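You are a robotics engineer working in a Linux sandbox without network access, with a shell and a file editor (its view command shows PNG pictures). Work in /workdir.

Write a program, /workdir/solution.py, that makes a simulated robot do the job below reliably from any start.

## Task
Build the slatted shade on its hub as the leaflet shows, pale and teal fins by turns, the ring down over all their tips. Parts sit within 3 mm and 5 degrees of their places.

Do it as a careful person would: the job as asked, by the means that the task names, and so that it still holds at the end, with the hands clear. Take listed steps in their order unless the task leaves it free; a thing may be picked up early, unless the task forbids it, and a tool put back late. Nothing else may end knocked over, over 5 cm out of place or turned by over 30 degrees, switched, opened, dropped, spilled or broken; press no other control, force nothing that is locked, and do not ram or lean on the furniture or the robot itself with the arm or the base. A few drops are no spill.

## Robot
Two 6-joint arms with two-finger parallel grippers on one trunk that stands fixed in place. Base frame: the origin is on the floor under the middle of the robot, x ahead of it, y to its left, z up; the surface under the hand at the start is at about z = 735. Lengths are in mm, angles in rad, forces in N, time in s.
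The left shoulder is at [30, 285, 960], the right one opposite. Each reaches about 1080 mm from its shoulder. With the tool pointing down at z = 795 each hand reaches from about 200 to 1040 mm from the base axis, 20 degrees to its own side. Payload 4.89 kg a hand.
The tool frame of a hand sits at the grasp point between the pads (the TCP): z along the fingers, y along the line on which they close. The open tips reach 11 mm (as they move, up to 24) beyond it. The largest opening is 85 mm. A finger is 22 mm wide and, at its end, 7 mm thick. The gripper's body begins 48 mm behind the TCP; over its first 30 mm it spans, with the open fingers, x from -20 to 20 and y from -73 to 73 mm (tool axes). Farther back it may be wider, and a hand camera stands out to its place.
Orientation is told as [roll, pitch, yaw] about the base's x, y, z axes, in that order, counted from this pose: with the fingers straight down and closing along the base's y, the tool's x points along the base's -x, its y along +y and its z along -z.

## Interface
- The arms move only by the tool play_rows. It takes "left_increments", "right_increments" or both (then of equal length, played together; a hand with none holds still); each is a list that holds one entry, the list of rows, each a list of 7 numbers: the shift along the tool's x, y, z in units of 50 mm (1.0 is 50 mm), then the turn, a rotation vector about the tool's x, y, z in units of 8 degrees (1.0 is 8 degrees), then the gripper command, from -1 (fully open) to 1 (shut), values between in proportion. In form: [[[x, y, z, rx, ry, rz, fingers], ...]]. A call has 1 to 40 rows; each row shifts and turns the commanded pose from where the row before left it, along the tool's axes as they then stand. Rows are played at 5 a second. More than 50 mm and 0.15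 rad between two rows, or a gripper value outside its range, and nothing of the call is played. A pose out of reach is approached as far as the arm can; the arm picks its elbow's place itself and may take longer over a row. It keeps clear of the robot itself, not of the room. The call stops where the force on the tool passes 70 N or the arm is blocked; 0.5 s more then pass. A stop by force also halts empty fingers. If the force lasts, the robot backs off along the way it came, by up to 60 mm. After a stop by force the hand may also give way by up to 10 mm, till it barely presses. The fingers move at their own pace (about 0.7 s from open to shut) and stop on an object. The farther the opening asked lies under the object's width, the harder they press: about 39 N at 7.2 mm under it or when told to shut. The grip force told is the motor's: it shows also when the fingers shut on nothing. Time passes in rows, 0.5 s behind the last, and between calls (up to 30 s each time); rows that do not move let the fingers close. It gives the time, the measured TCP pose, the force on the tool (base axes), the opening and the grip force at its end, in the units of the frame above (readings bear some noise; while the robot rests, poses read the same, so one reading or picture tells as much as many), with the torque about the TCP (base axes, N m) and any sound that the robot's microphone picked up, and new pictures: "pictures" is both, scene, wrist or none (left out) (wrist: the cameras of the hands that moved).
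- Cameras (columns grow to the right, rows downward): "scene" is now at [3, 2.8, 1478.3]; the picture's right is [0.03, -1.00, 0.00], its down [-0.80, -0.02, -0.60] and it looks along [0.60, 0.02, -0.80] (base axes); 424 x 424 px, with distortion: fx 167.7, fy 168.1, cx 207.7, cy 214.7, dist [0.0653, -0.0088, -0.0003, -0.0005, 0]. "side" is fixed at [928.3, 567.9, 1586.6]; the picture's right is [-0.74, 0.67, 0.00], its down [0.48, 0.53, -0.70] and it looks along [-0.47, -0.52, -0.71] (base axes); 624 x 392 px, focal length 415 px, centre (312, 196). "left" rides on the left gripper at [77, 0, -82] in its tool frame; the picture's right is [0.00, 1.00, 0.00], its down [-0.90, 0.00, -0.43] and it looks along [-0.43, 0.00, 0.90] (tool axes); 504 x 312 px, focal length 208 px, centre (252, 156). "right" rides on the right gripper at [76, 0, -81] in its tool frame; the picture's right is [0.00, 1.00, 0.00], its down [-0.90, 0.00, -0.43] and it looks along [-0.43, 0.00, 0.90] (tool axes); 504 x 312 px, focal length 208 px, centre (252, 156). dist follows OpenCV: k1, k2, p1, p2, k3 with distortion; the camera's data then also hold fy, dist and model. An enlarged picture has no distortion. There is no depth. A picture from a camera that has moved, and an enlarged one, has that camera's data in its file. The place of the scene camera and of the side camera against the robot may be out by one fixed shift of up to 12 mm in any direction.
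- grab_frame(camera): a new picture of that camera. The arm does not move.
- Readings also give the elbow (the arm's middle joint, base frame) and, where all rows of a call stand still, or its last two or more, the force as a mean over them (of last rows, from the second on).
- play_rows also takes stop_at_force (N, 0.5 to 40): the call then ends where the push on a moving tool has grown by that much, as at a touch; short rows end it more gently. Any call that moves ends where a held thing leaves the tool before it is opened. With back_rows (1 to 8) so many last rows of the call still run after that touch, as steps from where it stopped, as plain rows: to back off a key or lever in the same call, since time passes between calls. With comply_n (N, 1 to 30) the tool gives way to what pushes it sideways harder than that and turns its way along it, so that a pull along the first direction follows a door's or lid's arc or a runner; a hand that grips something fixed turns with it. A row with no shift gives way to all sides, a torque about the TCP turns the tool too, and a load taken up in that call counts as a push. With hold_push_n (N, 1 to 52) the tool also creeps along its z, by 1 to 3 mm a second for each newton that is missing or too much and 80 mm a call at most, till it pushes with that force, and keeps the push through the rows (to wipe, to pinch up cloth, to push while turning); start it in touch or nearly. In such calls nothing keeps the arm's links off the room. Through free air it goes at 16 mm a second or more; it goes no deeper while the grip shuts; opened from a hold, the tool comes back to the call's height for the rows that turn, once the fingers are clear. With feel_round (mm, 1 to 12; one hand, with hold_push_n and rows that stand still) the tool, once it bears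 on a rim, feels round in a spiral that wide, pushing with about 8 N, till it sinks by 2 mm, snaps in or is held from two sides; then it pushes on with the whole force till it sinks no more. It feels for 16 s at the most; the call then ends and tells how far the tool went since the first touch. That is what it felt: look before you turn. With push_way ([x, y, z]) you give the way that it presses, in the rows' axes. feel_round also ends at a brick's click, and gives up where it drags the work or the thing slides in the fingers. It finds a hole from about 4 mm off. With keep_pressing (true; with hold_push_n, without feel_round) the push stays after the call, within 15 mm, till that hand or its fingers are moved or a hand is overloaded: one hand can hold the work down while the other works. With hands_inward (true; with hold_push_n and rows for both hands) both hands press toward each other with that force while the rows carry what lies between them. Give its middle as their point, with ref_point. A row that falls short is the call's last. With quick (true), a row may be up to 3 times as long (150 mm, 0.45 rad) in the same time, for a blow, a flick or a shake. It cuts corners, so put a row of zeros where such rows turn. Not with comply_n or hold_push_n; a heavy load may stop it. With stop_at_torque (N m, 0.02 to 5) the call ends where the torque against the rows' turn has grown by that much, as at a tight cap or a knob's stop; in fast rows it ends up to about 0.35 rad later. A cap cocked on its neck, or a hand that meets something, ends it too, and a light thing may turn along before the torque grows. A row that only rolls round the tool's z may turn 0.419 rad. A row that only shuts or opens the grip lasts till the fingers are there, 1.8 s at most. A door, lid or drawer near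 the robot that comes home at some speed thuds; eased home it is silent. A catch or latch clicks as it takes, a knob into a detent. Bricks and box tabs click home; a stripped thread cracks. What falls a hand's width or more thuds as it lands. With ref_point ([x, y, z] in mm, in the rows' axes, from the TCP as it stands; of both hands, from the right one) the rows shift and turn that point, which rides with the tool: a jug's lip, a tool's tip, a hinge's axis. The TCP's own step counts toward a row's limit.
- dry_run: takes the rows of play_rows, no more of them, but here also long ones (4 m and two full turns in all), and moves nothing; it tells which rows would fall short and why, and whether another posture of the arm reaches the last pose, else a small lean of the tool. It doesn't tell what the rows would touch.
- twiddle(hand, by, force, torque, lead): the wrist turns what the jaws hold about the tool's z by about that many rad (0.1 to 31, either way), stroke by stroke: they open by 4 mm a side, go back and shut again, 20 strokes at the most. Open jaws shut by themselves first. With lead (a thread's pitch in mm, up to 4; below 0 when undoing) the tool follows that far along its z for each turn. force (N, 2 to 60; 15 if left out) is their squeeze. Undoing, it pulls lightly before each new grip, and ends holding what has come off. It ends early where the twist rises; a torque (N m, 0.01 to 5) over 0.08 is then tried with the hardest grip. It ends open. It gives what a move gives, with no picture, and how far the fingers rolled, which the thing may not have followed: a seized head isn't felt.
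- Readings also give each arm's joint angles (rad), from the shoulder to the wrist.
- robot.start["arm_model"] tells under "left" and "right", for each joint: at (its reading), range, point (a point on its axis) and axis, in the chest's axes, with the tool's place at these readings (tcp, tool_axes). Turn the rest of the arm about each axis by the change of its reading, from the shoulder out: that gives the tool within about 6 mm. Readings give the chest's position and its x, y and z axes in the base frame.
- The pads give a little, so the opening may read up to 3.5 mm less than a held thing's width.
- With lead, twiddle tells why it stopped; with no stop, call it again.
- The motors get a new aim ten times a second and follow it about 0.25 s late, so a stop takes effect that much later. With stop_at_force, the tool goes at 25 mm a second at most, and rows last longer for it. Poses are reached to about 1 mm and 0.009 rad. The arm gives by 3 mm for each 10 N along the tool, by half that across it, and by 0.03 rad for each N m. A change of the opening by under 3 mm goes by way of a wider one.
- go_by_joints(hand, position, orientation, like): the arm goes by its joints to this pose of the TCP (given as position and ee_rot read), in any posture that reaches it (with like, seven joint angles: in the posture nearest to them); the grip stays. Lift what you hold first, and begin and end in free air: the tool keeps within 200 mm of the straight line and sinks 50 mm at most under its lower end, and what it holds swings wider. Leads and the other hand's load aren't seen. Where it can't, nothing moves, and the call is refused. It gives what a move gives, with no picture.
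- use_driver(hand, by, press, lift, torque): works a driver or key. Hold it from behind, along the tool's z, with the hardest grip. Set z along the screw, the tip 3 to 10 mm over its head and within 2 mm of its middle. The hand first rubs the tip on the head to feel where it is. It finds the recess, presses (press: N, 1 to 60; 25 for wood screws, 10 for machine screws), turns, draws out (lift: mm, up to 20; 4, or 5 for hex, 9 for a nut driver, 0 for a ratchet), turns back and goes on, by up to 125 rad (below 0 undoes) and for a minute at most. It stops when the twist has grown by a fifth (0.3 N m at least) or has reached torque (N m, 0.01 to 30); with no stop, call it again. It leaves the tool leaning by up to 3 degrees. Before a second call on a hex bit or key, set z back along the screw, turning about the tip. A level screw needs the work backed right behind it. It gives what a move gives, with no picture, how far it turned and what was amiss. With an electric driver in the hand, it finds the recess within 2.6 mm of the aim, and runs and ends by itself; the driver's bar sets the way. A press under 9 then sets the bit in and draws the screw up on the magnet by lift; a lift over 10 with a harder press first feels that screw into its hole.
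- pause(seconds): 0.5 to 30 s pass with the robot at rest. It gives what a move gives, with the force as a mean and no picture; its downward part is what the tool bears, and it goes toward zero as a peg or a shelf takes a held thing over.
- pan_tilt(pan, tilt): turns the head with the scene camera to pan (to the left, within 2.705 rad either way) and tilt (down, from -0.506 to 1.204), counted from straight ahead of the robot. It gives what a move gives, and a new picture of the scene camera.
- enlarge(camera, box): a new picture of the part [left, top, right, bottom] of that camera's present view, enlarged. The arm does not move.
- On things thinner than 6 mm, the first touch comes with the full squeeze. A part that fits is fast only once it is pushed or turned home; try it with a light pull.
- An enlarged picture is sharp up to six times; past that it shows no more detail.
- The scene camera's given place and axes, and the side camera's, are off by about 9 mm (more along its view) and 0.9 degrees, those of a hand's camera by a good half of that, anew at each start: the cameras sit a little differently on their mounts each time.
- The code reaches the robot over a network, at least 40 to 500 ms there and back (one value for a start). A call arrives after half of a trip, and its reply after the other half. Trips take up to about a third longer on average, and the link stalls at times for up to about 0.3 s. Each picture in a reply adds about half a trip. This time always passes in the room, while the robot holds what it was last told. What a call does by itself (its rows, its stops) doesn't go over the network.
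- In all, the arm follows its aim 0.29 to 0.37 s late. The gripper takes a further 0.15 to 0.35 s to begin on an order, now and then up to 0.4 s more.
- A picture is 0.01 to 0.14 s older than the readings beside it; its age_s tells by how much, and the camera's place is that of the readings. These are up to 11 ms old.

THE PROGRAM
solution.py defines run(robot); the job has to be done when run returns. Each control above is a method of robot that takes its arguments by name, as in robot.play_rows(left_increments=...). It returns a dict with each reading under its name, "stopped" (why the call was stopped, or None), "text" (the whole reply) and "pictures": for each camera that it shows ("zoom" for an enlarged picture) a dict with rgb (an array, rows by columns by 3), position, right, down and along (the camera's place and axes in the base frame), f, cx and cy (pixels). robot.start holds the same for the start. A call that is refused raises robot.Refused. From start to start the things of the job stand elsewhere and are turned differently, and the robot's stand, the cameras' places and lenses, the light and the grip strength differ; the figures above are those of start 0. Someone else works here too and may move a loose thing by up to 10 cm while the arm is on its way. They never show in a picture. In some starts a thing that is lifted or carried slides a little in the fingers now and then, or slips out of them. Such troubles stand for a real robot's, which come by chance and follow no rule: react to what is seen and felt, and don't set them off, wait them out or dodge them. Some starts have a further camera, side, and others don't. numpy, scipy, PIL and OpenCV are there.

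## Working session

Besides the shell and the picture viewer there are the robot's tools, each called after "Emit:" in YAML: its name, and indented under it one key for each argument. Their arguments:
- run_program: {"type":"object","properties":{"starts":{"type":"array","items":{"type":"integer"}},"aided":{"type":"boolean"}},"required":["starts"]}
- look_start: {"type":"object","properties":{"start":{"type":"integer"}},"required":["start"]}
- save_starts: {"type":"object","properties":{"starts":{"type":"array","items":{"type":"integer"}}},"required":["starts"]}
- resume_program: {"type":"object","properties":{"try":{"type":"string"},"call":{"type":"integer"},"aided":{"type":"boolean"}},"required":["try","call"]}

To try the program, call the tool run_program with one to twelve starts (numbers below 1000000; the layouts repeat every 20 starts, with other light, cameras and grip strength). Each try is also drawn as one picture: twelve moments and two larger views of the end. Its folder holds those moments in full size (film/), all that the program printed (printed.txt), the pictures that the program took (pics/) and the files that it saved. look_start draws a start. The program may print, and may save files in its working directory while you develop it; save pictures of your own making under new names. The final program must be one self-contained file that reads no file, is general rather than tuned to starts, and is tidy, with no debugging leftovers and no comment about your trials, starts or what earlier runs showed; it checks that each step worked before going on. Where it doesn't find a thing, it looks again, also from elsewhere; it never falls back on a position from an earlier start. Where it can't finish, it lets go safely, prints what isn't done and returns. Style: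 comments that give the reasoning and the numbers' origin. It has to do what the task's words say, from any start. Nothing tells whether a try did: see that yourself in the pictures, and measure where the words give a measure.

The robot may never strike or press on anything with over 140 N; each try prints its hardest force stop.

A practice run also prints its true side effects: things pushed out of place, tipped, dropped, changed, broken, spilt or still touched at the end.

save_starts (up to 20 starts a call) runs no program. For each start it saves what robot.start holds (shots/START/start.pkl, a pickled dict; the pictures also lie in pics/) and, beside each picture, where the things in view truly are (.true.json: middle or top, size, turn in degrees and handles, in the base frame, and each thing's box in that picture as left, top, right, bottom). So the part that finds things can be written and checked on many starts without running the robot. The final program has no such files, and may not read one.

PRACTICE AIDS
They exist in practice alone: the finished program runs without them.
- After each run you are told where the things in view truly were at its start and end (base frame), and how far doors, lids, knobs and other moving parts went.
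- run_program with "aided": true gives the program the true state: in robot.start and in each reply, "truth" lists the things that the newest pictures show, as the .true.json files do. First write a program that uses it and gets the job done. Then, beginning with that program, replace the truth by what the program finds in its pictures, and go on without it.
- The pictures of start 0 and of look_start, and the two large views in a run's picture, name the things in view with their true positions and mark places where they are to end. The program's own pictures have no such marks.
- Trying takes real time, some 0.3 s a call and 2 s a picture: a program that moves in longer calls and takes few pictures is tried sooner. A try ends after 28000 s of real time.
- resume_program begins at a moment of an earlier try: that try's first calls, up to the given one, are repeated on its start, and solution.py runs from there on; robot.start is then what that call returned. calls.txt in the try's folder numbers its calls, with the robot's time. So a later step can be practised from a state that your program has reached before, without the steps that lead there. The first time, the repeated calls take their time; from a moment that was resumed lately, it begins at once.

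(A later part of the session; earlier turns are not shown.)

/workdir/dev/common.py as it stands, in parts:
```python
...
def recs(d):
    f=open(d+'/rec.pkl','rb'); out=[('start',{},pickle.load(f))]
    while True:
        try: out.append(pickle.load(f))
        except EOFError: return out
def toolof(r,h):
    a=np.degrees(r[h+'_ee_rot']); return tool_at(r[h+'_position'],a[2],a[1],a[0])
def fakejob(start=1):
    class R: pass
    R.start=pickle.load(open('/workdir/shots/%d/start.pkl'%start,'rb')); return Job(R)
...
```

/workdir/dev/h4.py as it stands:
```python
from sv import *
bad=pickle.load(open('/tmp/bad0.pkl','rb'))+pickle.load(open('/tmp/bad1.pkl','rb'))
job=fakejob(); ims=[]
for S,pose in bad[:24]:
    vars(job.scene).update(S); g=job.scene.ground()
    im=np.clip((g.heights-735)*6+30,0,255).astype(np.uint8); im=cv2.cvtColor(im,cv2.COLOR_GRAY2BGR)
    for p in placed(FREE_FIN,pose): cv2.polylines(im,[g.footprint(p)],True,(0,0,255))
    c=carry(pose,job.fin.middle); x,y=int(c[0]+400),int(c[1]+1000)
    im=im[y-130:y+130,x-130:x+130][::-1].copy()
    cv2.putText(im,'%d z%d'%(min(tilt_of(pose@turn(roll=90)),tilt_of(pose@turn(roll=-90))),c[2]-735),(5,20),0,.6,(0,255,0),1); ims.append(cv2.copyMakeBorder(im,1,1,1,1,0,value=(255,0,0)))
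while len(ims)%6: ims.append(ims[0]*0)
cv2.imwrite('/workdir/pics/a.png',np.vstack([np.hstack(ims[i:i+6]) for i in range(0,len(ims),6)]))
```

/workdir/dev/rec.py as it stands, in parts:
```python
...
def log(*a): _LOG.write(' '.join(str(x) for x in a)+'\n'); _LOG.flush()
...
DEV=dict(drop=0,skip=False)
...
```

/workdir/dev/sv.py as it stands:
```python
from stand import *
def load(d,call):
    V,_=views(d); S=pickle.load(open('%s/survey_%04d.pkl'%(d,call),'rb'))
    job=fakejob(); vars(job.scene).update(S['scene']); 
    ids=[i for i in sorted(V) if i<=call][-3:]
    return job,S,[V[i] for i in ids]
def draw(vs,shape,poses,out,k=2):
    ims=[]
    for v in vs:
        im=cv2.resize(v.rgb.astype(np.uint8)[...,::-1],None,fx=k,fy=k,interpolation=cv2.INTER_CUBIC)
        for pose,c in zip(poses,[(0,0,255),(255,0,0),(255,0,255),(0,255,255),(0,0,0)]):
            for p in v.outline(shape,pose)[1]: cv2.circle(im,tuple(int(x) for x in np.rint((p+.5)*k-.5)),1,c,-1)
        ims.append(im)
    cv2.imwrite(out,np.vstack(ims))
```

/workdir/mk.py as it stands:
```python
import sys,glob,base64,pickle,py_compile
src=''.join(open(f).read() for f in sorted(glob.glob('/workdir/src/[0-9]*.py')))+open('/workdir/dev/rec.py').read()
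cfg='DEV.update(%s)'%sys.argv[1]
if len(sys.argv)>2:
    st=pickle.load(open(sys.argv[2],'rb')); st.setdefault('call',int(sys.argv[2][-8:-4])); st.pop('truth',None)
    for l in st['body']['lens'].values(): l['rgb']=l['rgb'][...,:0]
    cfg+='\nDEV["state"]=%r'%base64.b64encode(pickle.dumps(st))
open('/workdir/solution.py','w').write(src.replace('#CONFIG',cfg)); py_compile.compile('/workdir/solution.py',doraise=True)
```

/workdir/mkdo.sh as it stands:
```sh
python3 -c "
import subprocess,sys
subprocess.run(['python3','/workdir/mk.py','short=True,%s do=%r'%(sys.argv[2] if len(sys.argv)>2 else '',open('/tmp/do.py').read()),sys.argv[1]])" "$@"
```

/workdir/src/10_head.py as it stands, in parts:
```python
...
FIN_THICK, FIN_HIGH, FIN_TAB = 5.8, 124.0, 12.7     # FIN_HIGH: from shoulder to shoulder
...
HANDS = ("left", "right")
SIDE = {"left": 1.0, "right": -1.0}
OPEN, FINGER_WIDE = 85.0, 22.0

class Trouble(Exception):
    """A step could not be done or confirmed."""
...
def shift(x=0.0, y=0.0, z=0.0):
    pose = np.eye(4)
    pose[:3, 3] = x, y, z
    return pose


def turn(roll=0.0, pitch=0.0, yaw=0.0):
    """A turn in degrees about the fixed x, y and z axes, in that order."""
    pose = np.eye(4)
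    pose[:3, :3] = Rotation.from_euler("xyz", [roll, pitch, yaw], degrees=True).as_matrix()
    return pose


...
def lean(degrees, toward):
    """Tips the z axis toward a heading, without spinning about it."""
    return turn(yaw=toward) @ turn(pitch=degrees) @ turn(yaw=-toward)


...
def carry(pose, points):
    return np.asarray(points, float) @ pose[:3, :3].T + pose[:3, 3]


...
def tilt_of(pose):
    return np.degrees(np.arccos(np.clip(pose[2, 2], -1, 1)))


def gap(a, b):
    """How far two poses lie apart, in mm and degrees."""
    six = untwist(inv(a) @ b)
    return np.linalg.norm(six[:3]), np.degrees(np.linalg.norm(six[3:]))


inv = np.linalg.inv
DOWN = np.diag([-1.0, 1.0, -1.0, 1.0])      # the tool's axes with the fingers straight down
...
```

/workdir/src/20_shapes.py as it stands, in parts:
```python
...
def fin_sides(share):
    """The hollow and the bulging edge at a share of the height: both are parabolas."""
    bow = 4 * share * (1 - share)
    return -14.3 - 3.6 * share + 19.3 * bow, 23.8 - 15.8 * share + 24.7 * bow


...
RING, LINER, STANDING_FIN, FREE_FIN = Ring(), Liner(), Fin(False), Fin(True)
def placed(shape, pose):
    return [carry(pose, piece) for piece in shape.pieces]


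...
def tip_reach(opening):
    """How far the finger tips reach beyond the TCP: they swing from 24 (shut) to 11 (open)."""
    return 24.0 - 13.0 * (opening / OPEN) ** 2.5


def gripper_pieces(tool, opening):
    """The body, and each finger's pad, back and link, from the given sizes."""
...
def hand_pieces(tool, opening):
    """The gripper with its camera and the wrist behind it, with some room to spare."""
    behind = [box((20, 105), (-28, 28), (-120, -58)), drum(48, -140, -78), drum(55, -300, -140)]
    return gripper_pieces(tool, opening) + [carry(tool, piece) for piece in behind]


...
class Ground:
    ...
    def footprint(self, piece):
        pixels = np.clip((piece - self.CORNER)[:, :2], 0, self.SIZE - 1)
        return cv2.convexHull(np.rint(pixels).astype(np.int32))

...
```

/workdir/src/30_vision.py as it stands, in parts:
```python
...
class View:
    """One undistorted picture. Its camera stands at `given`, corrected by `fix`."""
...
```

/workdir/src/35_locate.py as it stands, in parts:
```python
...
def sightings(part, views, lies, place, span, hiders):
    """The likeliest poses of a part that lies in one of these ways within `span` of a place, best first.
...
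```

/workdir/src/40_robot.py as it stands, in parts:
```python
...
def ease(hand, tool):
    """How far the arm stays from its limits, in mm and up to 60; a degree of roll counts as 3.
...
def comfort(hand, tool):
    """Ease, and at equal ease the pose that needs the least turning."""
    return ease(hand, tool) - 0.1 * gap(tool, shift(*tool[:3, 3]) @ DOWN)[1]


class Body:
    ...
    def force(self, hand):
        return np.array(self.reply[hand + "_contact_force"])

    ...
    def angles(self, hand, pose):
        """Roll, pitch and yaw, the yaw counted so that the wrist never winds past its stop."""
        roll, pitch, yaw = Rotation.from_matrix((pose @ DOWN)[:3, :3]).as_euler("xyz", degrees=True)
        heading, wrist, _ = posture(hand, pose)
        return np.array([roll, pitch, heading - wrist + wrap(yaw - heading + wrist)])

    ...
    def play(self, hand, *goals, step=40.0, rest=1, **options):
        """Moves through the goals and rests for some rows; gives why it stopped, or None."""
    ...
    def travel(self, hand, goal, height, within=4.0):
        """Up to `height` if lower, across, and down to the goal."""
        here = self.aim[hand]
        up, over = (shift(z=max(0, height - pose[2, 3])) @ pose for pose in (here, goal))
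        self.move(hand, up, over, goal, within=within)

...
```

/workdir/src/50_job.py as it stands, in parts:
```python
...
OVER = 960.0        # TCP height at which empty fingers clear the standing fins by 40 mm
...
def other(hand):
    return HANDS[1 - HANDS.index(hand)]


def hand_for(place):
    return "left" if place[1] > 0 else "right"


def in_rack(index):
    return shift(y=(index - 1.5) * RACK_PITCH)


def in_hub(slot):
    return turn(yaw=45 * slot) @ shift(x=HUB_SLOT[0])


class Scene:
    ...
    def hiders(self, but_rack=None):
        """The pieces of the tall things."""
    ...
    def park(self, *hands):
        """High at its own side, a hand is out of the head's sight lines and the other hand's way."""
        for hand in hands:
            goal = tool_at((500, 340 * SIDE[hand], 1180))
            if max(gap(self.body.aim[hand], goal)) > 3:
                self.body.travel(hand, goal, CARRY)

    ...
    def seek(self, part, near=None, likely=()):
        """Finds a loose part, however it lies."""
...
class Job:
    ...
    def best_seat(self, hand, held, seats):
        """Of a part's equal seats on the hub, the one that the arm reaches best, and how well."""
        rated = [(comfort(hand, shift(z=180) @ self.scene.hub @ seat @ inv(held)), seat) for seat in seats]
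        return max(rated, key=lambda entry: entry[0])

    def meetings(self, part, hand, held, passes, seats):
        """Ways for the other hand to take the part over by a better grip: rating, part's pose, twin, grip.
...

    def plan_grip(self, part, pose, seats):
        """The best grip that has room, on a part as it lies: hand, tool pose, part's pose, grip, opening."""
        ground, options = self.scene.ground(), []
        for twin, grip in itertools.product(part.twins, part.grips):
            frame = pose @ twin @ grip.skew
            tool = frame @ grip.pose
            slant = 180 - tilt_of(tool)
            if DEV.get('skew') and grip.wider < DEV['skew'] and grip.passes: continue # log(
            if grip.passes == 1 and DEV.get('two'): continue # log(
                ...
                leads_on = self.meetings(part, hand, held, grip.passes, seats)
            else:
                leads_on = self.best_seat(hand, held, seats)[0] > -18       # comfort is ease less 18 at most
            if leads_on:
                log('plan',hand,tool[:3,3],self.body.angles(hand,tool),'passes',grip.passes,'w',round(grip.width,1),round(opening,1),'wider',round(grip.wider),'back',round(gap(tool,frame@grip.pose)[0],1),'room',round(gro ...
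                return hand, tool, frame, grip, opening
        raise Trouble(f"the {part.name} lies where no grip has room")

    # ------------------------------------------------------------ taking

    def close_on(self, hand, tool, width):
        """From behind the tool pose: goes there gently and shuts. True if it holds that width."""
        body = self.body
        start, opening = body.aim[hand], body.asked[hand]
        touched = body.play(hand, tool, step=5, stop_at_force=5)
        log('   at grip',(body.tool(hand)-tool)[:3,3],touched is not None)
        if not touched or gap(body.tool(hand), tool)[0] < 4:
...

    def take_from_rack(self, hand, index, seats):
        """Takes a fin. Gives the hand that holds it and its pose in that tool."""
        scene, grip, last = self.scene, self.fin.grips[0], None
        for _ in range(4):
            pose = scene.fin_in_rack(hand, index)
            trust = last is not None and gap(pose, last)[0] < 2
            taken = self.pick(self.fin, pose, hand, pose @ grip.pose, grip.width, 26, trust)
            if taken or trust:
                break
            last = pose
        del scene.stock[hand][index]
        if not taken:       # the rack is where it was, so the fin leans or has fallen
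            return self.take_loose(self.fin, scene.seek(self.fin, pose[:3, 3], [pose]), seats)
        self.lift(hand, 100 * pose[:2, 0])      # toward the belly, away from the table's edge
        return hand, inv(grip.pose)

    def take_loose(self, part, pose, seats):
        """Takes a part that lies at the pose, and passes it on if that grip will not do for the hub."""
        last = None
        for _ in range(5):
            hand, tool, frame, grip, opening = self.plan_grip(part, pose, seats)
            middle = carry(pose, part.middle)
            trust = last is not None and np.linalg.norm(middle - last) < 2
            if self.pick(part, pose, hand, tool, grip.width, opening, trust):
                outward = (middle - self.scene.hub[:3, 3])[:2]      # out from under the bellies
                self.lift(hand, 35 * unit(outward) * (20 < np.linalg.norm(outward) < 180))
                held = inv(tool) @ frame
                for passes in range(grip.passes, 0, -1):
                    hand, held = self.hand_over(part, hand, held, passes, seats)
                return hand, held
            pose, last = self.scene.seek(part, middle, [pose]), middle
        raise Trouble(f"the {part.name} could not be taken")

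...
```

```bash
cd /workdir; grep -v '^  File\|^    [a-z~^]' runs/017_start78/log.txt | cut -c1-220
```

```text
examine fin [513.57 162.57 747.37] call 243
      truth [('teal fin', [510.0, 165.0, 746.0], -86.0, 91)]
   seen [514.05 162.24 747.48] 91 0.76 0.37
room 11.981129570631424
touch stopped in row 13 (left hand): the force on the tool changed by as much as was asked; the commanded pose now lies on the row's line, as far along as the tool got [-0.52 -0.78  1.13] [-0.6  0.4  1.1]
dragged None [-0.4 -0.3 -0.7]
examine fin [509.05 132.24 747.48] call 253
      truth [('teal fin', [510.0, 165.0, 746.0], -86.0, 91)]
   seen [513.83 162.53 746.79] 91 0.77 0.39
room -0.706338555891648
touch stopped in row 10 (left hand): the force on the tool changed by as much as was asked; the commanded pose now lies on the row's line, as far along as the tool got [-0.18  0.09  6.56] [-0.5 -0.7  0.3]
dragged None [ 0.7  0.  -0.2]
examine fin [553.83 152.53 746.79] call 263
      truth [('teal fin', [513.0, 164.0, 746.0], -86.0, 91)]
   seen [556.22 155.37 748.59] 94 0.17 0.03
   seen [516.28 161.67 747.32] 91 0.71 0.35
room 0.5545346858793891
touch stopped in row 13 (left hand): the force on the tool changed by as much as was asked; the commanded pose now lies on the row's line, as far along as the tool got [-0.54 -0.92  2.78] [0.4 0.  0.1]
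dragged None [ 0.8 -0.7  1.5]
examine fin [486.28 171.67 747.32] call 273
      truth [('teal fin', [494.0, 168.0, 746.0], -86.0, 91)]
   seen [488.74 164.29 748.94] 91 0.39 0.15
   seen [497.97 164.78 748.11] 91 0.71 0.36
real time 187.3366048336029 cpu 25.259601647
```

```bash
cd /workdir; sed -i "s/t=b.play('left',shift(\*way)@b.aim\['left'\],step=4)/t=b.play('left',b.aim['left'],b.aim['left'],b.aim['left'],b.aim['left'],shift(*way)@b.aim['left'],step=3,hold_push_n=4); log(b.reply['text'][:300]); log((b.tool('left')-tool)[:3,3]); b.aim['left']=b.tool('left')/" /tmp/do.py; cat /tmp/do.py; sh mkdo.sh runs/015_start78/examine_0237.pkl
```

```text
b=JOB.body; sc=JOB.scene; pose=sc.seek(JOB.fin,None,[st["pose"]])
for share,way,pitch in ((0.45,(-5,-30,0),0),(0.2,(40,-10,0),-30),(0.7,(-30,10,0),30)):
    spot=carry(pose,(np.mean(fin_sides(share)),0,share*124))
    tool=tool_at(spot+(0,0,3),90,0,pitch)@shift(z=-24) if False else shift(*(spot+(0,0,3)))@lean(abs(pitch),180 if pitch>=0 else 90)@turn(yaw=-90)@DOWN@shift(z=-24)
    log('room',sc.ground().room(hand_pieces(tool,0)))
    if sc.ground().room(hand_pieces(tool,0))<-3: continue
    b.asked['left']=0
    b.travel('left',shift(z=25)@tool,OVER)
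    t=b.play('left',shift(z=-8)@tool,step=2.5,stop_at_force=4)
    log('touch',t,(b.tool('left')-tool)[:3,3],b.force('left'))
    t=b.play('left',b.aim['left'],b.aim['left'],b.aim['left'],b.aim['left'],shift(*way)@b.aim['left'],step=3,hold_push_n=4); log(b.reply['text'][:300]); log((b.tool('left')-tool)[:3,3]); b.aim['left']=b.tool('left')
    log('dragged',t,b.force('left'))
    b.move('left',shift(z=40)@b.aim['left'],step=15)
    pose=sc.seek(JOB.fin,None,[shift(*way)@pose])
```

Emit:
resume_program:
  try: "015_start78"
  call: 237
  aided: true

```text
start 78: the program ran to its end; ended at 685 s after 37 calls; force stops 0; side effects: none; picture: runs/018_start78/film.png
truly, at the start (base frame, mm): slotted oak hub middle [585.0, 27.0, 750.0], turned -1.0 degrees; pale fin middle [513.0, 401.0, 821.0], turned 0.0 degrees; teal fin middle [513.0, 337.0, 821.0], turned 0.0 degrees; pale fin middle [513.0, 209.0, 821.0], turned 0.0 degrees; teal fin middle [513.0, 273.0, 821.0], turned 0.0 degrees; pale fin middle [499.0, -284.0, 821.0], turned 1.0 degrees; teal fin middle [497.0, -156.0, 821.0], turned 1.0 degrees; pale fin middle [498.0, -220.0, 821.0], turned 1.0 degrees; teal fin middle [500.0, -348.0, 821.0], turned 1.0 degrees; linen liner middle [421.0, 437.0, 792.0], turned -63.0 degrees; slotted oak ring middle [632.0, -250.0, 760.0], turned -89.0 degrees; liner board middle [586.0, 305.0, 747.0], turned -90.0 degrees; ring board middle [572.0, -251.0, 747.0], turned -89.0 degrees; slatted shade leaflet middle [960.0, 13.0, 868.0], turned -88.0 degrees
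truly, at the end (base frame, mm): slotted oak hub middle [585.0, 27.0, 750.0], turned -1.0 degrees; pale fin middle [586.0, 94.0, 819.0], turned 89.0 degrees; teal fin middle [515.0, 162.0, 744.0], turned -86.0 degrees; pale fin middle [652.0, 26.0, 819.0], turned -1.0 degrees; teal fin middle [537.0, -20.0, 819.0], turned -136.0 degrees; pale fin middle [518.0, 28.0, 819.0], turned 180.0 degrees; teal fin middle [497.0, -156.0, 821.0], turned 1.0 degrees; pale fin middle [584.0, -40.0, 819.0], turned -91.0 degrees; teal fin middle [500.0, -348.0, 821.0], turned 1.0 degrees; linen liner middle [586.0, 27.0, 809.0], turned -60.0 degrees; slotted oak ring middle [632.0, -250.0, 760.0], turned -89.0 degrees; liner board middle [583.0, 308.0, 747.0], turned -91.0 degrees
DONE
```

```bash
cd /workdir; grep -v '^  File\|^    [a-z~^]' runs/018_start78/log.txt | cut -c1-260
```

```text
examine fin [513.57 162.57 747.37] call 243
      truth [('teal fin', [510.0, 165.0, 746.0], -86.0, 91)]
   seen [513.99 162.32 747.34] 91 0.74 0.37
room 11.818470630071033
touch stopped in row 13 (left hand): the force on the tool changed by as much as was asked; the commanded pose now lies on the row's line, as far along as the tool got [-0.46 -0.87  1.2 ] [-0.3  0.   1. ]
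time: 583.3
left_position: [510.8, 124.1, 764.5]
left_ee_rot: [-0.002, 0.002, -1.569]
left_contact_force: [-0.2, -0.1, 1.9]
left_ft_torque: [-0.01, -0.02, -0.01]
left_width: 0.0
left_gripper_force: 35.5
left_joint angles: [0.33, 0.503, 0.0, 2.049, 2.55, 1.573, -1.239]
left_elbow: [251.1, 349.2, 1329
[ -5.96 -30.37  -6.6 ]
dragged None [-0.2 -0.1  1.9]
examine fin [508.99 132.32 747.34] call 253
      truth [('teal fin', [510.0, 164.0, 745.0], -85.0, 91)]
   seen [514.05 161.   746.22] 91 0.72 0.37
room -1.4248230535946504
touch stopped in row 9 (left hand): the force on the tool changed by as much as was asked; the commanded pose now lies on the row's line, as far along as the tool got [-0.5   0.38  6.91] [-0.5 -0.6  0.5]
time: 622.8
left_position: [587.0, 160.6, 773.5]
left_ee_rot: [-0.001, -0.529, -1.573]
left_contact_force: [-1.4, 1.2, 3.1]
left_ft_torque: [-0.04, -0.01, -0.01]
left_width: 0.0
left_gripper_force: 33.9
left_joint angles: [0.007, 0.565, 0.0, 2.037, 2.602, 1.042, -1.567]
left_elbow: [288.0, 411.5, 13
[ 39.6  -11.62   4.21]
dragged None [-1.4  1.2  3.1]
examine fin [554.05 151.   746.22] call 263
      truth [('teal fin', [537.0, 156.0, 744.0], -86.0, 91)]
   seen [555.05 155.09 747.52] 91 0.38 0.15
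   seen [541.64 154.29 744.61] 91 0.68 0.36
room 7.685989349822421
touch stopped in row 11 (left hand): the force on the tool changed by as much as was asked; the commanded pose now lies on the row's line, as far along as the tool got [ 0.56 -0.68  3.11] [0.  0.1 1.3]
time: 662.4
left_position: [476.5, 156.2, 770.7]
left_ee_rot: [0.543, -0.002, -1.576]
left_contact_force: [6.2, -5.3, 15.4]
left_ft_torque: [0.01, -0.28, -0.14]
left_width: 0.0
left_gripper_force: 35.3
left_joint angles: [0.386, 0.571, 0.0, 2.438, 3.52, 1.763, -1.241]
left_elbow: [271.8, 327.7, 1319
[-24.64   6.92   3.31]
dragged None [ 6.2 -5.3 15.4]
examine fin [511.64 164.29 744.61] call 274
      truth [('teal fin', [515.0, 162.0, 744.0], -86.0, 91)]
   seen [518.58 159.77 745.54] 91 0.73 0.35
real time 145.5315501689911 cpu 18.518939002
```

```bash
cd /workdir; cp old/src_015/25_parts.py src/25_parts.py; cp old/src_015/50_job.py src/50_job.py; sed -i 's/^OPEN, FINGER_WIDE = 85.0, 22.0/OPEN = 85.0/' src/10_head.py
python3 - <<'EOF'
s=open('src/50_job.py').read()
a=s.index("    def plan_grip(self"); b=s.index("    # ------------------------------------------------------------ taking")
s=s[:a]+'''    def grips_with_room(self, part, pose, ground):
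        """The ways to grip a part as it lies: merit, hand, tool pose, part's pose, grip, opening."""
        options = []
        for twin, grip in itertools.product(part.twins, part.grips):
            tool = pose @ twin @ grip.pose
            slant = 180 - tilt_of(tool)
            if grip.passes == 1 and DEV.get('two'): continue # log(
            for margin in (16, 8) if slant < 55 else ():
                # The tips swing forward as they close, so the open and the closed hand both need room.
                def room(back):
                    there = tool @ shift(z=-back)
                    return ground.room(hand_pieces(there, grip.width + margin) + hand_pieces(there, grip.width))
                back = max(0.4 - room(0), 0) / -tool[2, 2]
                if back < grip.spare and min(room(back), room(45)) > 0:
                    there = tool @ shift(z=-back)
                    merit = margin - 100 * grip.passes - slant / 2 - 15 * back / grip.spare
                    merit -= np.linalg.norm(carry(grip.pose, (0, 0, 15)) - part.middle) / 3
                    options += [(merit + preference(hand, there), hand, there, pose @ twin, grip, grip.width + margin)
                                for hand in HANDS if can_reach_down(hand, there)]
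                    break
        return sorted(options, key=lambda entry: -entry[0])

    def plan_grip(self, part, pose, seats):
        """The best of those grips from which the part can get onto the hub, or None."""
        for _, hand, tool, frame, grip, opening in self.grips_with_room(part, pose, self.scene.ground()):
            held = inv(tool) @ frame
            if grip.passes:
                leads_on = self.meetings(part, hand, held, grip.passes, seats)
            else:
                leads_on = self.best_seat(hand, held, seats)[0] > -18       # comfort is ease less 18 at most
            if leads_on:
                log('plan',hand,tool[:3,3],self.body.angles(hand,tool),'passes',grip.passes,'w',round(grip.width,1),round(opening,1),'back',round(gap(tool,frame@grip.pose)[0],1))
                return hand, tool, frame, grip, opening
        return None

    def plan_drag(self, pose):
        """How shut finger tips can draw a fin to where most grips have room: hand, tool pose, shift."""
        ground, options = self.scene.ground(), []
        snug = min(ground.room(placed(FREE_FIN, pose)), 0) - 2      # it slides down a step, never up
        nearest = min(rack[0, 3] for rack in self.scene.racks.values()) - 20    # the table ends soon after
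        for heading, length in itertools.product(range(0, 360, 30), (35, 70)):
            path = [shift(*carry(turn(yaw=heading), (way, 0, 0))) for way in np.linspace(0, length, 6)]
            if (carry(path[-1] @ pose, self.fin.middle)[0] < nearest and path[-1][0, 3] < 0
                    or min(ground.room(placed(FREE_FIN, step @ pose)) for step in path) < snug):
                continue
            freedom = np.sqrt(len(self.grips_with_room(self.fin, path[-1] @ pose, ground)))
            for share, aside, spin in itertools.product(np.arange(0.1, 1, 0.2), (0, -70, 70), range(0, 360, 90)):
                # The hand leans ahead, for trailing tips take the fin along where upright ones slide off.
                spot = carry(pose, (np.mean(fin_sides(share)), 0, share * FIN_HIGH)) + (0, 0, 9)
                tool = lean(30, heading + aside) @ turn(yaw=heading + aside + spin) @ DOWN
                tool = shift(*spot) @ tool @ shift(z=-tip_reach(0))
                if all(ground.room(hand_pieces(step @ tool, 0)) > 2 for step in path[::-1]):
                    merit = 10 * freedom - length / 5 - abs(aside) / 10 - 20 * abs(share - 0.5)
                    options += [(merit + preference(hand, tool), hand, tool, path[-1])
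                                for hand in HANDS if can_reach_down(hand, tool)]
        if not options:
            raise Trouble("the fin lies where the fingers have no room")
        log('drags',len(options),round(max(o[0] for o in options)))
        return max(options, key=lambda entry: entry[0])[1:]

'''+s[b:]
s=s.replace('''def in_rack(index):''','''def can_reach_down(hand, tool):
    return min(ease(hand, tool), ease(hand, shift(z=150) @ tool)) > 0


def preference(hand, tool):
    """For comfortable poses, and for the hand on whose side the thing lies."""
    return comfort(hand, tool) / 3 + 15 * (hand == hand_for(tool[:3, 3]))


def in_rack(index):''')
s=s.replace('''        last = None
        for _ in range(5):
            hand, tool, frame, grip, opening = self.plan_grip(part, pose, seats)
            middle = carry(pose, part.middle)
            trust =''','''        last = None
        for _ in range(7):
            plan, middle = self.plan_grip(part, pose, seats), carry(pose, part.middle)
            if plan is None:
                if part is not self.fin:
                    break
                pose = self.scene.seek(part, middle, [self.drag_clear(pose)])
                continue
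            hand, tool, frame, grip, opening = plan
            trust =''')
s=s.replace('''    def take_from_rack(self''','''    def drag_clear(self, pose):
        """Draws a fallen fin out from between things. Gives the pose where it should lie then."""
        body = self.body
        hand, tool, way = self.plan_drag(pose)
        self.scene.park(other(hand))
        body.asked[hand] = 0.0
        body.travel(hand, tool @ shift(z=-25), OVER)
        body.play(hand, tool, shift(z=-15) @ tool, step=2.5, stop_at_force=4)
        start = body.aim[hand]
        body.play(hand, *[start] * 5, way @ start, step=3, hold_push_n=5, stop_at_force=12)
        log('DRAG',hand,(start-tool)[:3,3],way[:3,3],(body.tool(hand)-start)[:3,3],body.force(hand),body.angles(hand,tool))
        body.play(hand, body.aim[hand] @ shift(z=-40), step=10, rest=3)
        body.aim[hand] = body.tool(hand)        # holding the push has moved the arm's own aim
        return way @ pose

    def take_from_rack(self''')
open('src/50_job.py','w').write(s)
EOF
cd dev; cat > h3.py <<'EOF'
from sv import *
QUIET[0]=True
cases=pickle.load(open('/tmp/rest.pkl','rb'))[int(sys.argv[1])::2]+[pickle.load(open('/tmp/c78.pkl','rb'))]
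job=fakejob(); res=[]; bad=[]
for S,pose in cases:
    S=dict(S); S.pop('body',None); vars(job.scene).update(S)
    r=job.plan_grip(job.fin,pose,[in_hub(0)])
    if r: res.append(r[3].passes); continue
    t=time.time()
    try:
        hand,tool,way=job.plan_drag(pose); ok=job.plan_grip(job.fin,way@pose,[in_hub(0)]) is not None; res.append(5 if ok else 6)
    except Trouble: res.append(9); way=tool=None
    bad.append((S,pose,tool,way,time.time()-t))
print(np.unique(res,return_counts=True),'c78',res[-1],'s',[round(b[-1]) for b in bad])
pickle.dump(bad,open('/tmp/bad%s.pkl'%sys.argv[1],'wb'))
EOF
python3 - <<'EOF'
s=open('h4.py').read()
s=s.replace('for S,pose in bad[:24]','for S,pose,tool,way,_ in bad[:24]').replace("    c=carry(pose","    if way is not None:\n        for p in placed(FREE_FIN,way@pose): cv2.polylines(im,[g.footprint(p)],True,(0,255,0))\n        for p in gripper_pieces(tool,0)[:2]: cv2.polylines(im,[g.footprint(p)],True,(255,200,0))\n    c=carry(pose")
open('h4.py','w').write(s)
EOF
export OMP_NUM_THREADS=1 OPENBLAS_NUM_THREADS=1; python3 h3.py 0 & python3 h3.py 1; wait; python3 h4.py
```

```text
(array([1, 2, 5, 9]), array([66,  5,  9,  1])) c78 5 s [0, 11, 5, 3, 7, 2, 8, 5, 3, 3]
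(array([1, 2, 5, 6, 9]), array([55, 10, 10,  3,  3])) c78 5 s [1, 1, 3, 7, 2, 2, 2, 8, 0, 6, 1, 9, 3, 6, 4, 3]
```

View /workdir/pics/a.png

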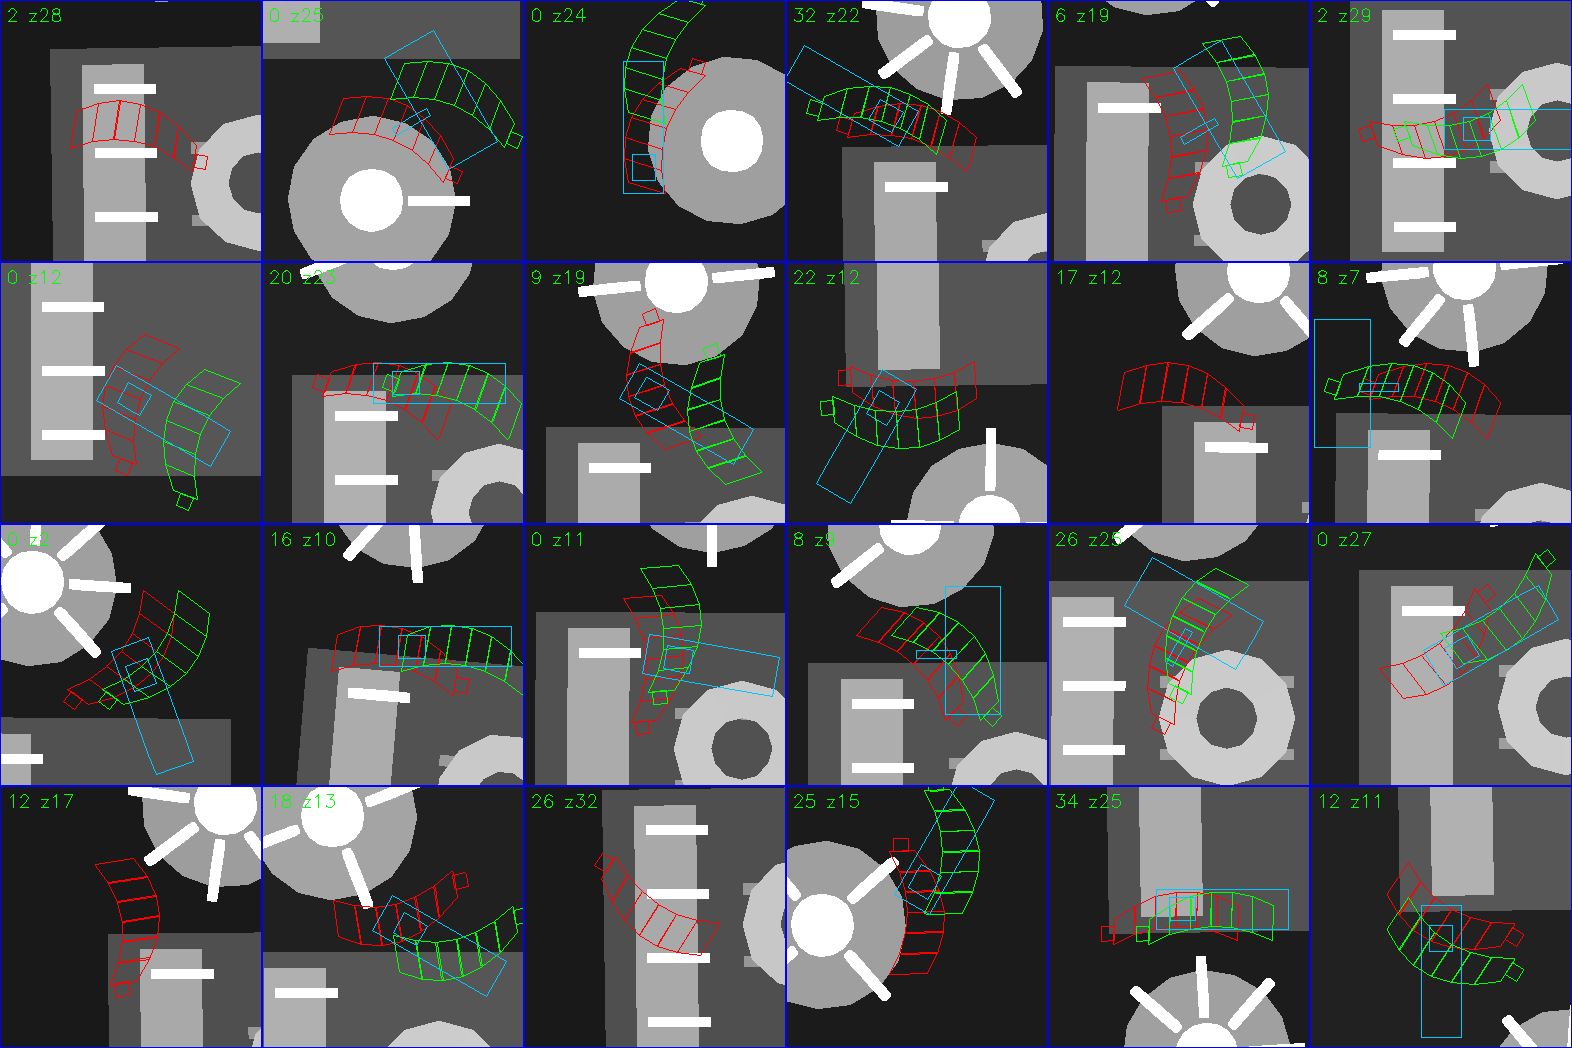

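```bash
cd /workdir; echo 'JOB.taken_from=st["pose"]; JOB.put(JOB.fin,[in_hub(1)],partial(JOB.take_loose,JOB.fin,JOB.scene.seek(JOB.fin,None,[st["pose"]])))' > /tmp/do.py; sh mkdo.sh runs/015_start78/examine_0237.pkl
```

```text
(no output)
```

Emit:
resume_program:
  try: "015_start78"
  call: 237
  aided: true

```text
start 78: the program ran to its end; ended at 884 s after 86 calls; force stops 0; side effects: none; picture: runs/019_start78/film.png
truly, at the start (base frame, mm): slotted oak hub middle [585.0, 27.0, 750.0], turned -1.0 degrees; pale fin middle [513.0, 401.0, 821.0], turned 0.0 degrees; teal fin middle [513.0, 337.0, 821.0], turned 0.0 degrees; pale fin middle [513.0, 209.0, 821.0], turned 0.0 degrees; teal fin middle [513.0, 273.0, 821.0], turned 0.0 degrees; pale fin middle [499.0, -284.0, 821.0], turned 1.0 degrees; teal fin middle [497.0, -156.0, 821.0], turned 1.0 degrees; pale fin middle [498.0, -220.0, 821.0], turned 1.0 degrees; teal fin middle [500.0, -348.0, 821.0], turned 1.0 degrees; linen liner middle [421.0, 437.0, 792.0], turned -63.0 degrees; slotted oak ring middle [632.0, -250.0, 760.0], turned -89.0 degrees; liner board middle [586.0, 305.0, 747.0], turned -90.0 degrees; ring board middle [572.0, -251.0, 747.0], turned -89.0 degrees; slatted shade leaflet middle [960.0, 13.0, 868.0], turned -88.0 degrees
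truly, at the end (base frame, mm): slotted oak hub middle [585.0, 27.0, 750.0], turned -1.0 degrees; pale fin middle [586.0, 94.0, 819.0], turned 89.0 degrees; teal fin middle [513.0, 182.0, 747.0], turned -86.0 degrees; pale fin middle [652.0, 26.0, 819.0], turned -1.0 degrees; teal fin middle [537.0, -20.0, 819.0], turned -136.0 degrees; pale fin middle [518.0, 28.0, 819.0], turned 180.0 degrees; teal fin middle [497.0, -156.0, 821.0], turned 1.0 degrees; pale fin middle [584.0, -40.0, 819.0], turned -91.0 degrees; teal fin middle [500.0, -348.0, 821.0], turned 1.0 degrees; linen liner middle [586.0, 27.0, 809.0], turned -60.0 degrees; slotted oak ring middle [632.0, -250.0, 760.0], turned -89.0 degrees; liner board middle [588.0, 310.0, 747.0], turned -90.0 degrees
TROUBLE the fin could not be taken
```

```bash
cd /workdir; grep -v '^  File\|^    [a-z~^]' runs/019_start78/log.txt | cut -c1-260
```

```text
examine fin [513.57 162.57 747.37] call 243
      truth [('teal fin', [510.0, 165.0, 746.0], -86.0, 91)]
   seen [514.02 162.48 747.24] 91 0.78 0.37
drags 114 48
DRAG left [ 0.01 -1.1  -5.75] [-17.5  -30.31   0.  ] [-13.6 -23.1 -12. ] [-0.1  0.   1.4] [ 30.   0. -30.]
examine fin [496.52 132.17 747.24] call 253
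      truth [('teal fin', [505.0, 161.0, 745.0], -82.0, 92)]
   seen [509.54 158.01 745.99] 92 0.72 0.37
plan left [458.18 151.72 766.75] [ 18.33   9.07 -22.63] passes 2 w 25.2 41.2 back 6.4
   stands Fin 0.4
   at grip [-0.28 -0.22  0.15] False
   [257] stopped: stopped in row 2 (left hand): the held thing left the tool; the commanded pose is now the measured one
gripped 0.0 35.2 [-0.9 -1.7  3.4] t 631.0 call 258
TAKE failed
examine fin [509.54 158.01 745.99] call 266
      truth [('teal fin', [513.0, 178.0, 747.0], -85.0, 90)]
   seen [517.44 176.13 747.76] 90 0.66 0.38
drags 296 96
DRAG left [ 0.07 -0.65 -4.81] [-17.5  -30.31   0.  ] [-14.3 -25.1  -7.2] [1.  1.4 8.2] [ 30.   0. -30.]
examine fin [499.94 145.82 747.76] call 276
      truth [('teal fin', [505.0, 165.0, 745.0], -84.0, 91)]
   seen [497.56 145.96 744.58] 90 0.18 0.02
   seen [509.15 161.81 746.98] 92 0.74 0.37
drags 155 48
DRAG left [ 0.15  0.22 -5.21] [-17.5  -30.31   0.  ] [-14.  -24.7 -11.3] [-0.7 -1.8  2.9] [ 30.   0. -30.]
examine fin [491.65 131.5  746.98] call 286
      truth [('teal fin', [502.0, 158.0, 744.0], -84.0, 91)]
   seen [490.33 127.55 749.28] 92 0.19 0.05
   seen [506.5  154.99 745.48] 91 0.72 0.35
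plan left [455.13 151.08 765.96] [ 16.34   8.66 -24.48] passes 2 w 25.2 41.2 back 5.5
   stands Fin 0.39
   at grip [-0.63 -0.58  0.54] False
   [290] stopped: stopped in row 2 (left hand): the held thing left the tool; the commanded pose is now the measured one
gripped 0.2 24.3 [-2.2 -1.4  8. ] t 771.5 call 291
TAKE failed
examine fin [506.5  154.99 745.48] call 299
      truth [('teal fin', [508.0, 165.0, 745.0], -85.0, 91)]
   seen [511.4  162.32 746.91] 91 0.72 0.35
drags 153 50
DRAG left [ 0.43 -0.27 -5.55] [-17.5  -30.31   0.  ] [-13.4 -24.3 -11.6] [ 0.  -1.   3.3] [ 30.   0. -30.]
examine fin [493.9  132.01 746.91] call 309
      truth [('teal fin', [503.0, 162.0, 745.0], -80.0, 92)]
   seen [507.22 159.57 745.77] 92 0.74 0.37
plan left [455.95 151.64 766.55] [ 18.15   8.57 -20.82] passes 2 w 25.2 41.2 back 6.8
   stands Fin 0.37
   at grip [ 0.45 -0.34  0.15] False
   [313] stopped: stopped in row 2 (left hand): the held thing left the tool; the commanded pose is now the measured one
gripped 0.0 23.1 [ 1.1 -1.   3.6] t 849.2 call 314
TAKE failed
examine fin [507.22 159.57 745.77] call 322
      truth [('teal fin', [513.0, 182.0, 747.0], -86.0, 90)]
   seen [517.58 179.86 748.1 ] 89 0.7 0.38
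Traceback (most recent call last):
<run_path>.Trouble: the fin could not be taken

real time 460.9457161426544 cpu 74.728515535
```

```bash
cd /workdir; for d in runs/012* runs/013* runs/015*; do grep -h -A6 '^plan.*passes [12]' $d/log.txt | grep '^plan\|gripped\|TAKE\|at grip\|SLIPPED' | cut -c1-130 | sed -E 's/(\.[0-9])[0-9]+/\1/g' | tr '\n' ' ' | sed 's/plan/\nplan/g' | sed "s|^|${d:5} |" | tr -s ' '; done | grep plan
cd dev; cat > h7.py <<'EOF'
from sv import *
d='/workdir/runs/019_start78'
R=recs(d); S=pickle.load(open(d+'/examine_0253.pkl','rb')); job=fakejob(); vars(job.scene).update(S['scene'])
V={}; last=None
for i,(n,k,o) in enumerate(R):
    if 'left_position' in o: last=o
    if n=='enlarge':
        c=k['camera']; V[i+237]=View(o['pictures']['zoom'],toolof(last,c)@S['body']['mount'][c],S['body']['fix'][c],[q for h in HANDS for q in gripper_pieces(toolof(last,h),last[h+'_width'])])
ids=[i for i in sorted(V) if i<=253][-3:]; vs=[V[i] for i in ids]
s=sightings(job.fin,vs,job.fin.lies[0],np.r_[510,158,740],50,job.scene.hiders())[0]
print(s.pose, s[1:]); vs.append(V[min(i for i in V if i>253)])
draw(vs[:2],FREE_FIN,[s.pose],'/tmp/1.png'); draw(vs[2:],FREE_FIN,[s.pose],'/tmp/2.png')
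cv2.imwrite('/workdir/pics/a.png',np.hstack([cv2.imread('/tmp/1.png'),cv2.imread('/tmp/2.png')]))
EOF
python3 h7.py
```

```text
015_start99 plan left [804.6 214.8 777.2] [ 0.3 -3.4 24.0] passes 1 w 5.8 21.8 room 9.0 at grip [ 0.3 -0.0 1.1] False gripped 5.9 21.2 [-0.7 0.1 0.9] t 324.1 call 118 at grip [-2.2 -0.6 1.5] False 
015_start99 plan right [ 803.9 -143.9 774.7] [ 0.2 10.0 -9.5] passes 1 w 5.8 21.8 room 5.6 at grip [-1.4 0.9 0.8] False gripped 6.0 20.7 [-0.7 0.4 0.4] t 460.8 call 157 at grip [-1.5 -1.5 0.8] False 
[[  0.13   0.02  -0.99 565.3 ]
 [ -0.93  -0.35  -0.13 177.92]
 [ -0.35   0.94  -0.03 752.35]
 [  0.     0.     0.     1.  ]] (0.7235772357723578, 0.36618474)
```

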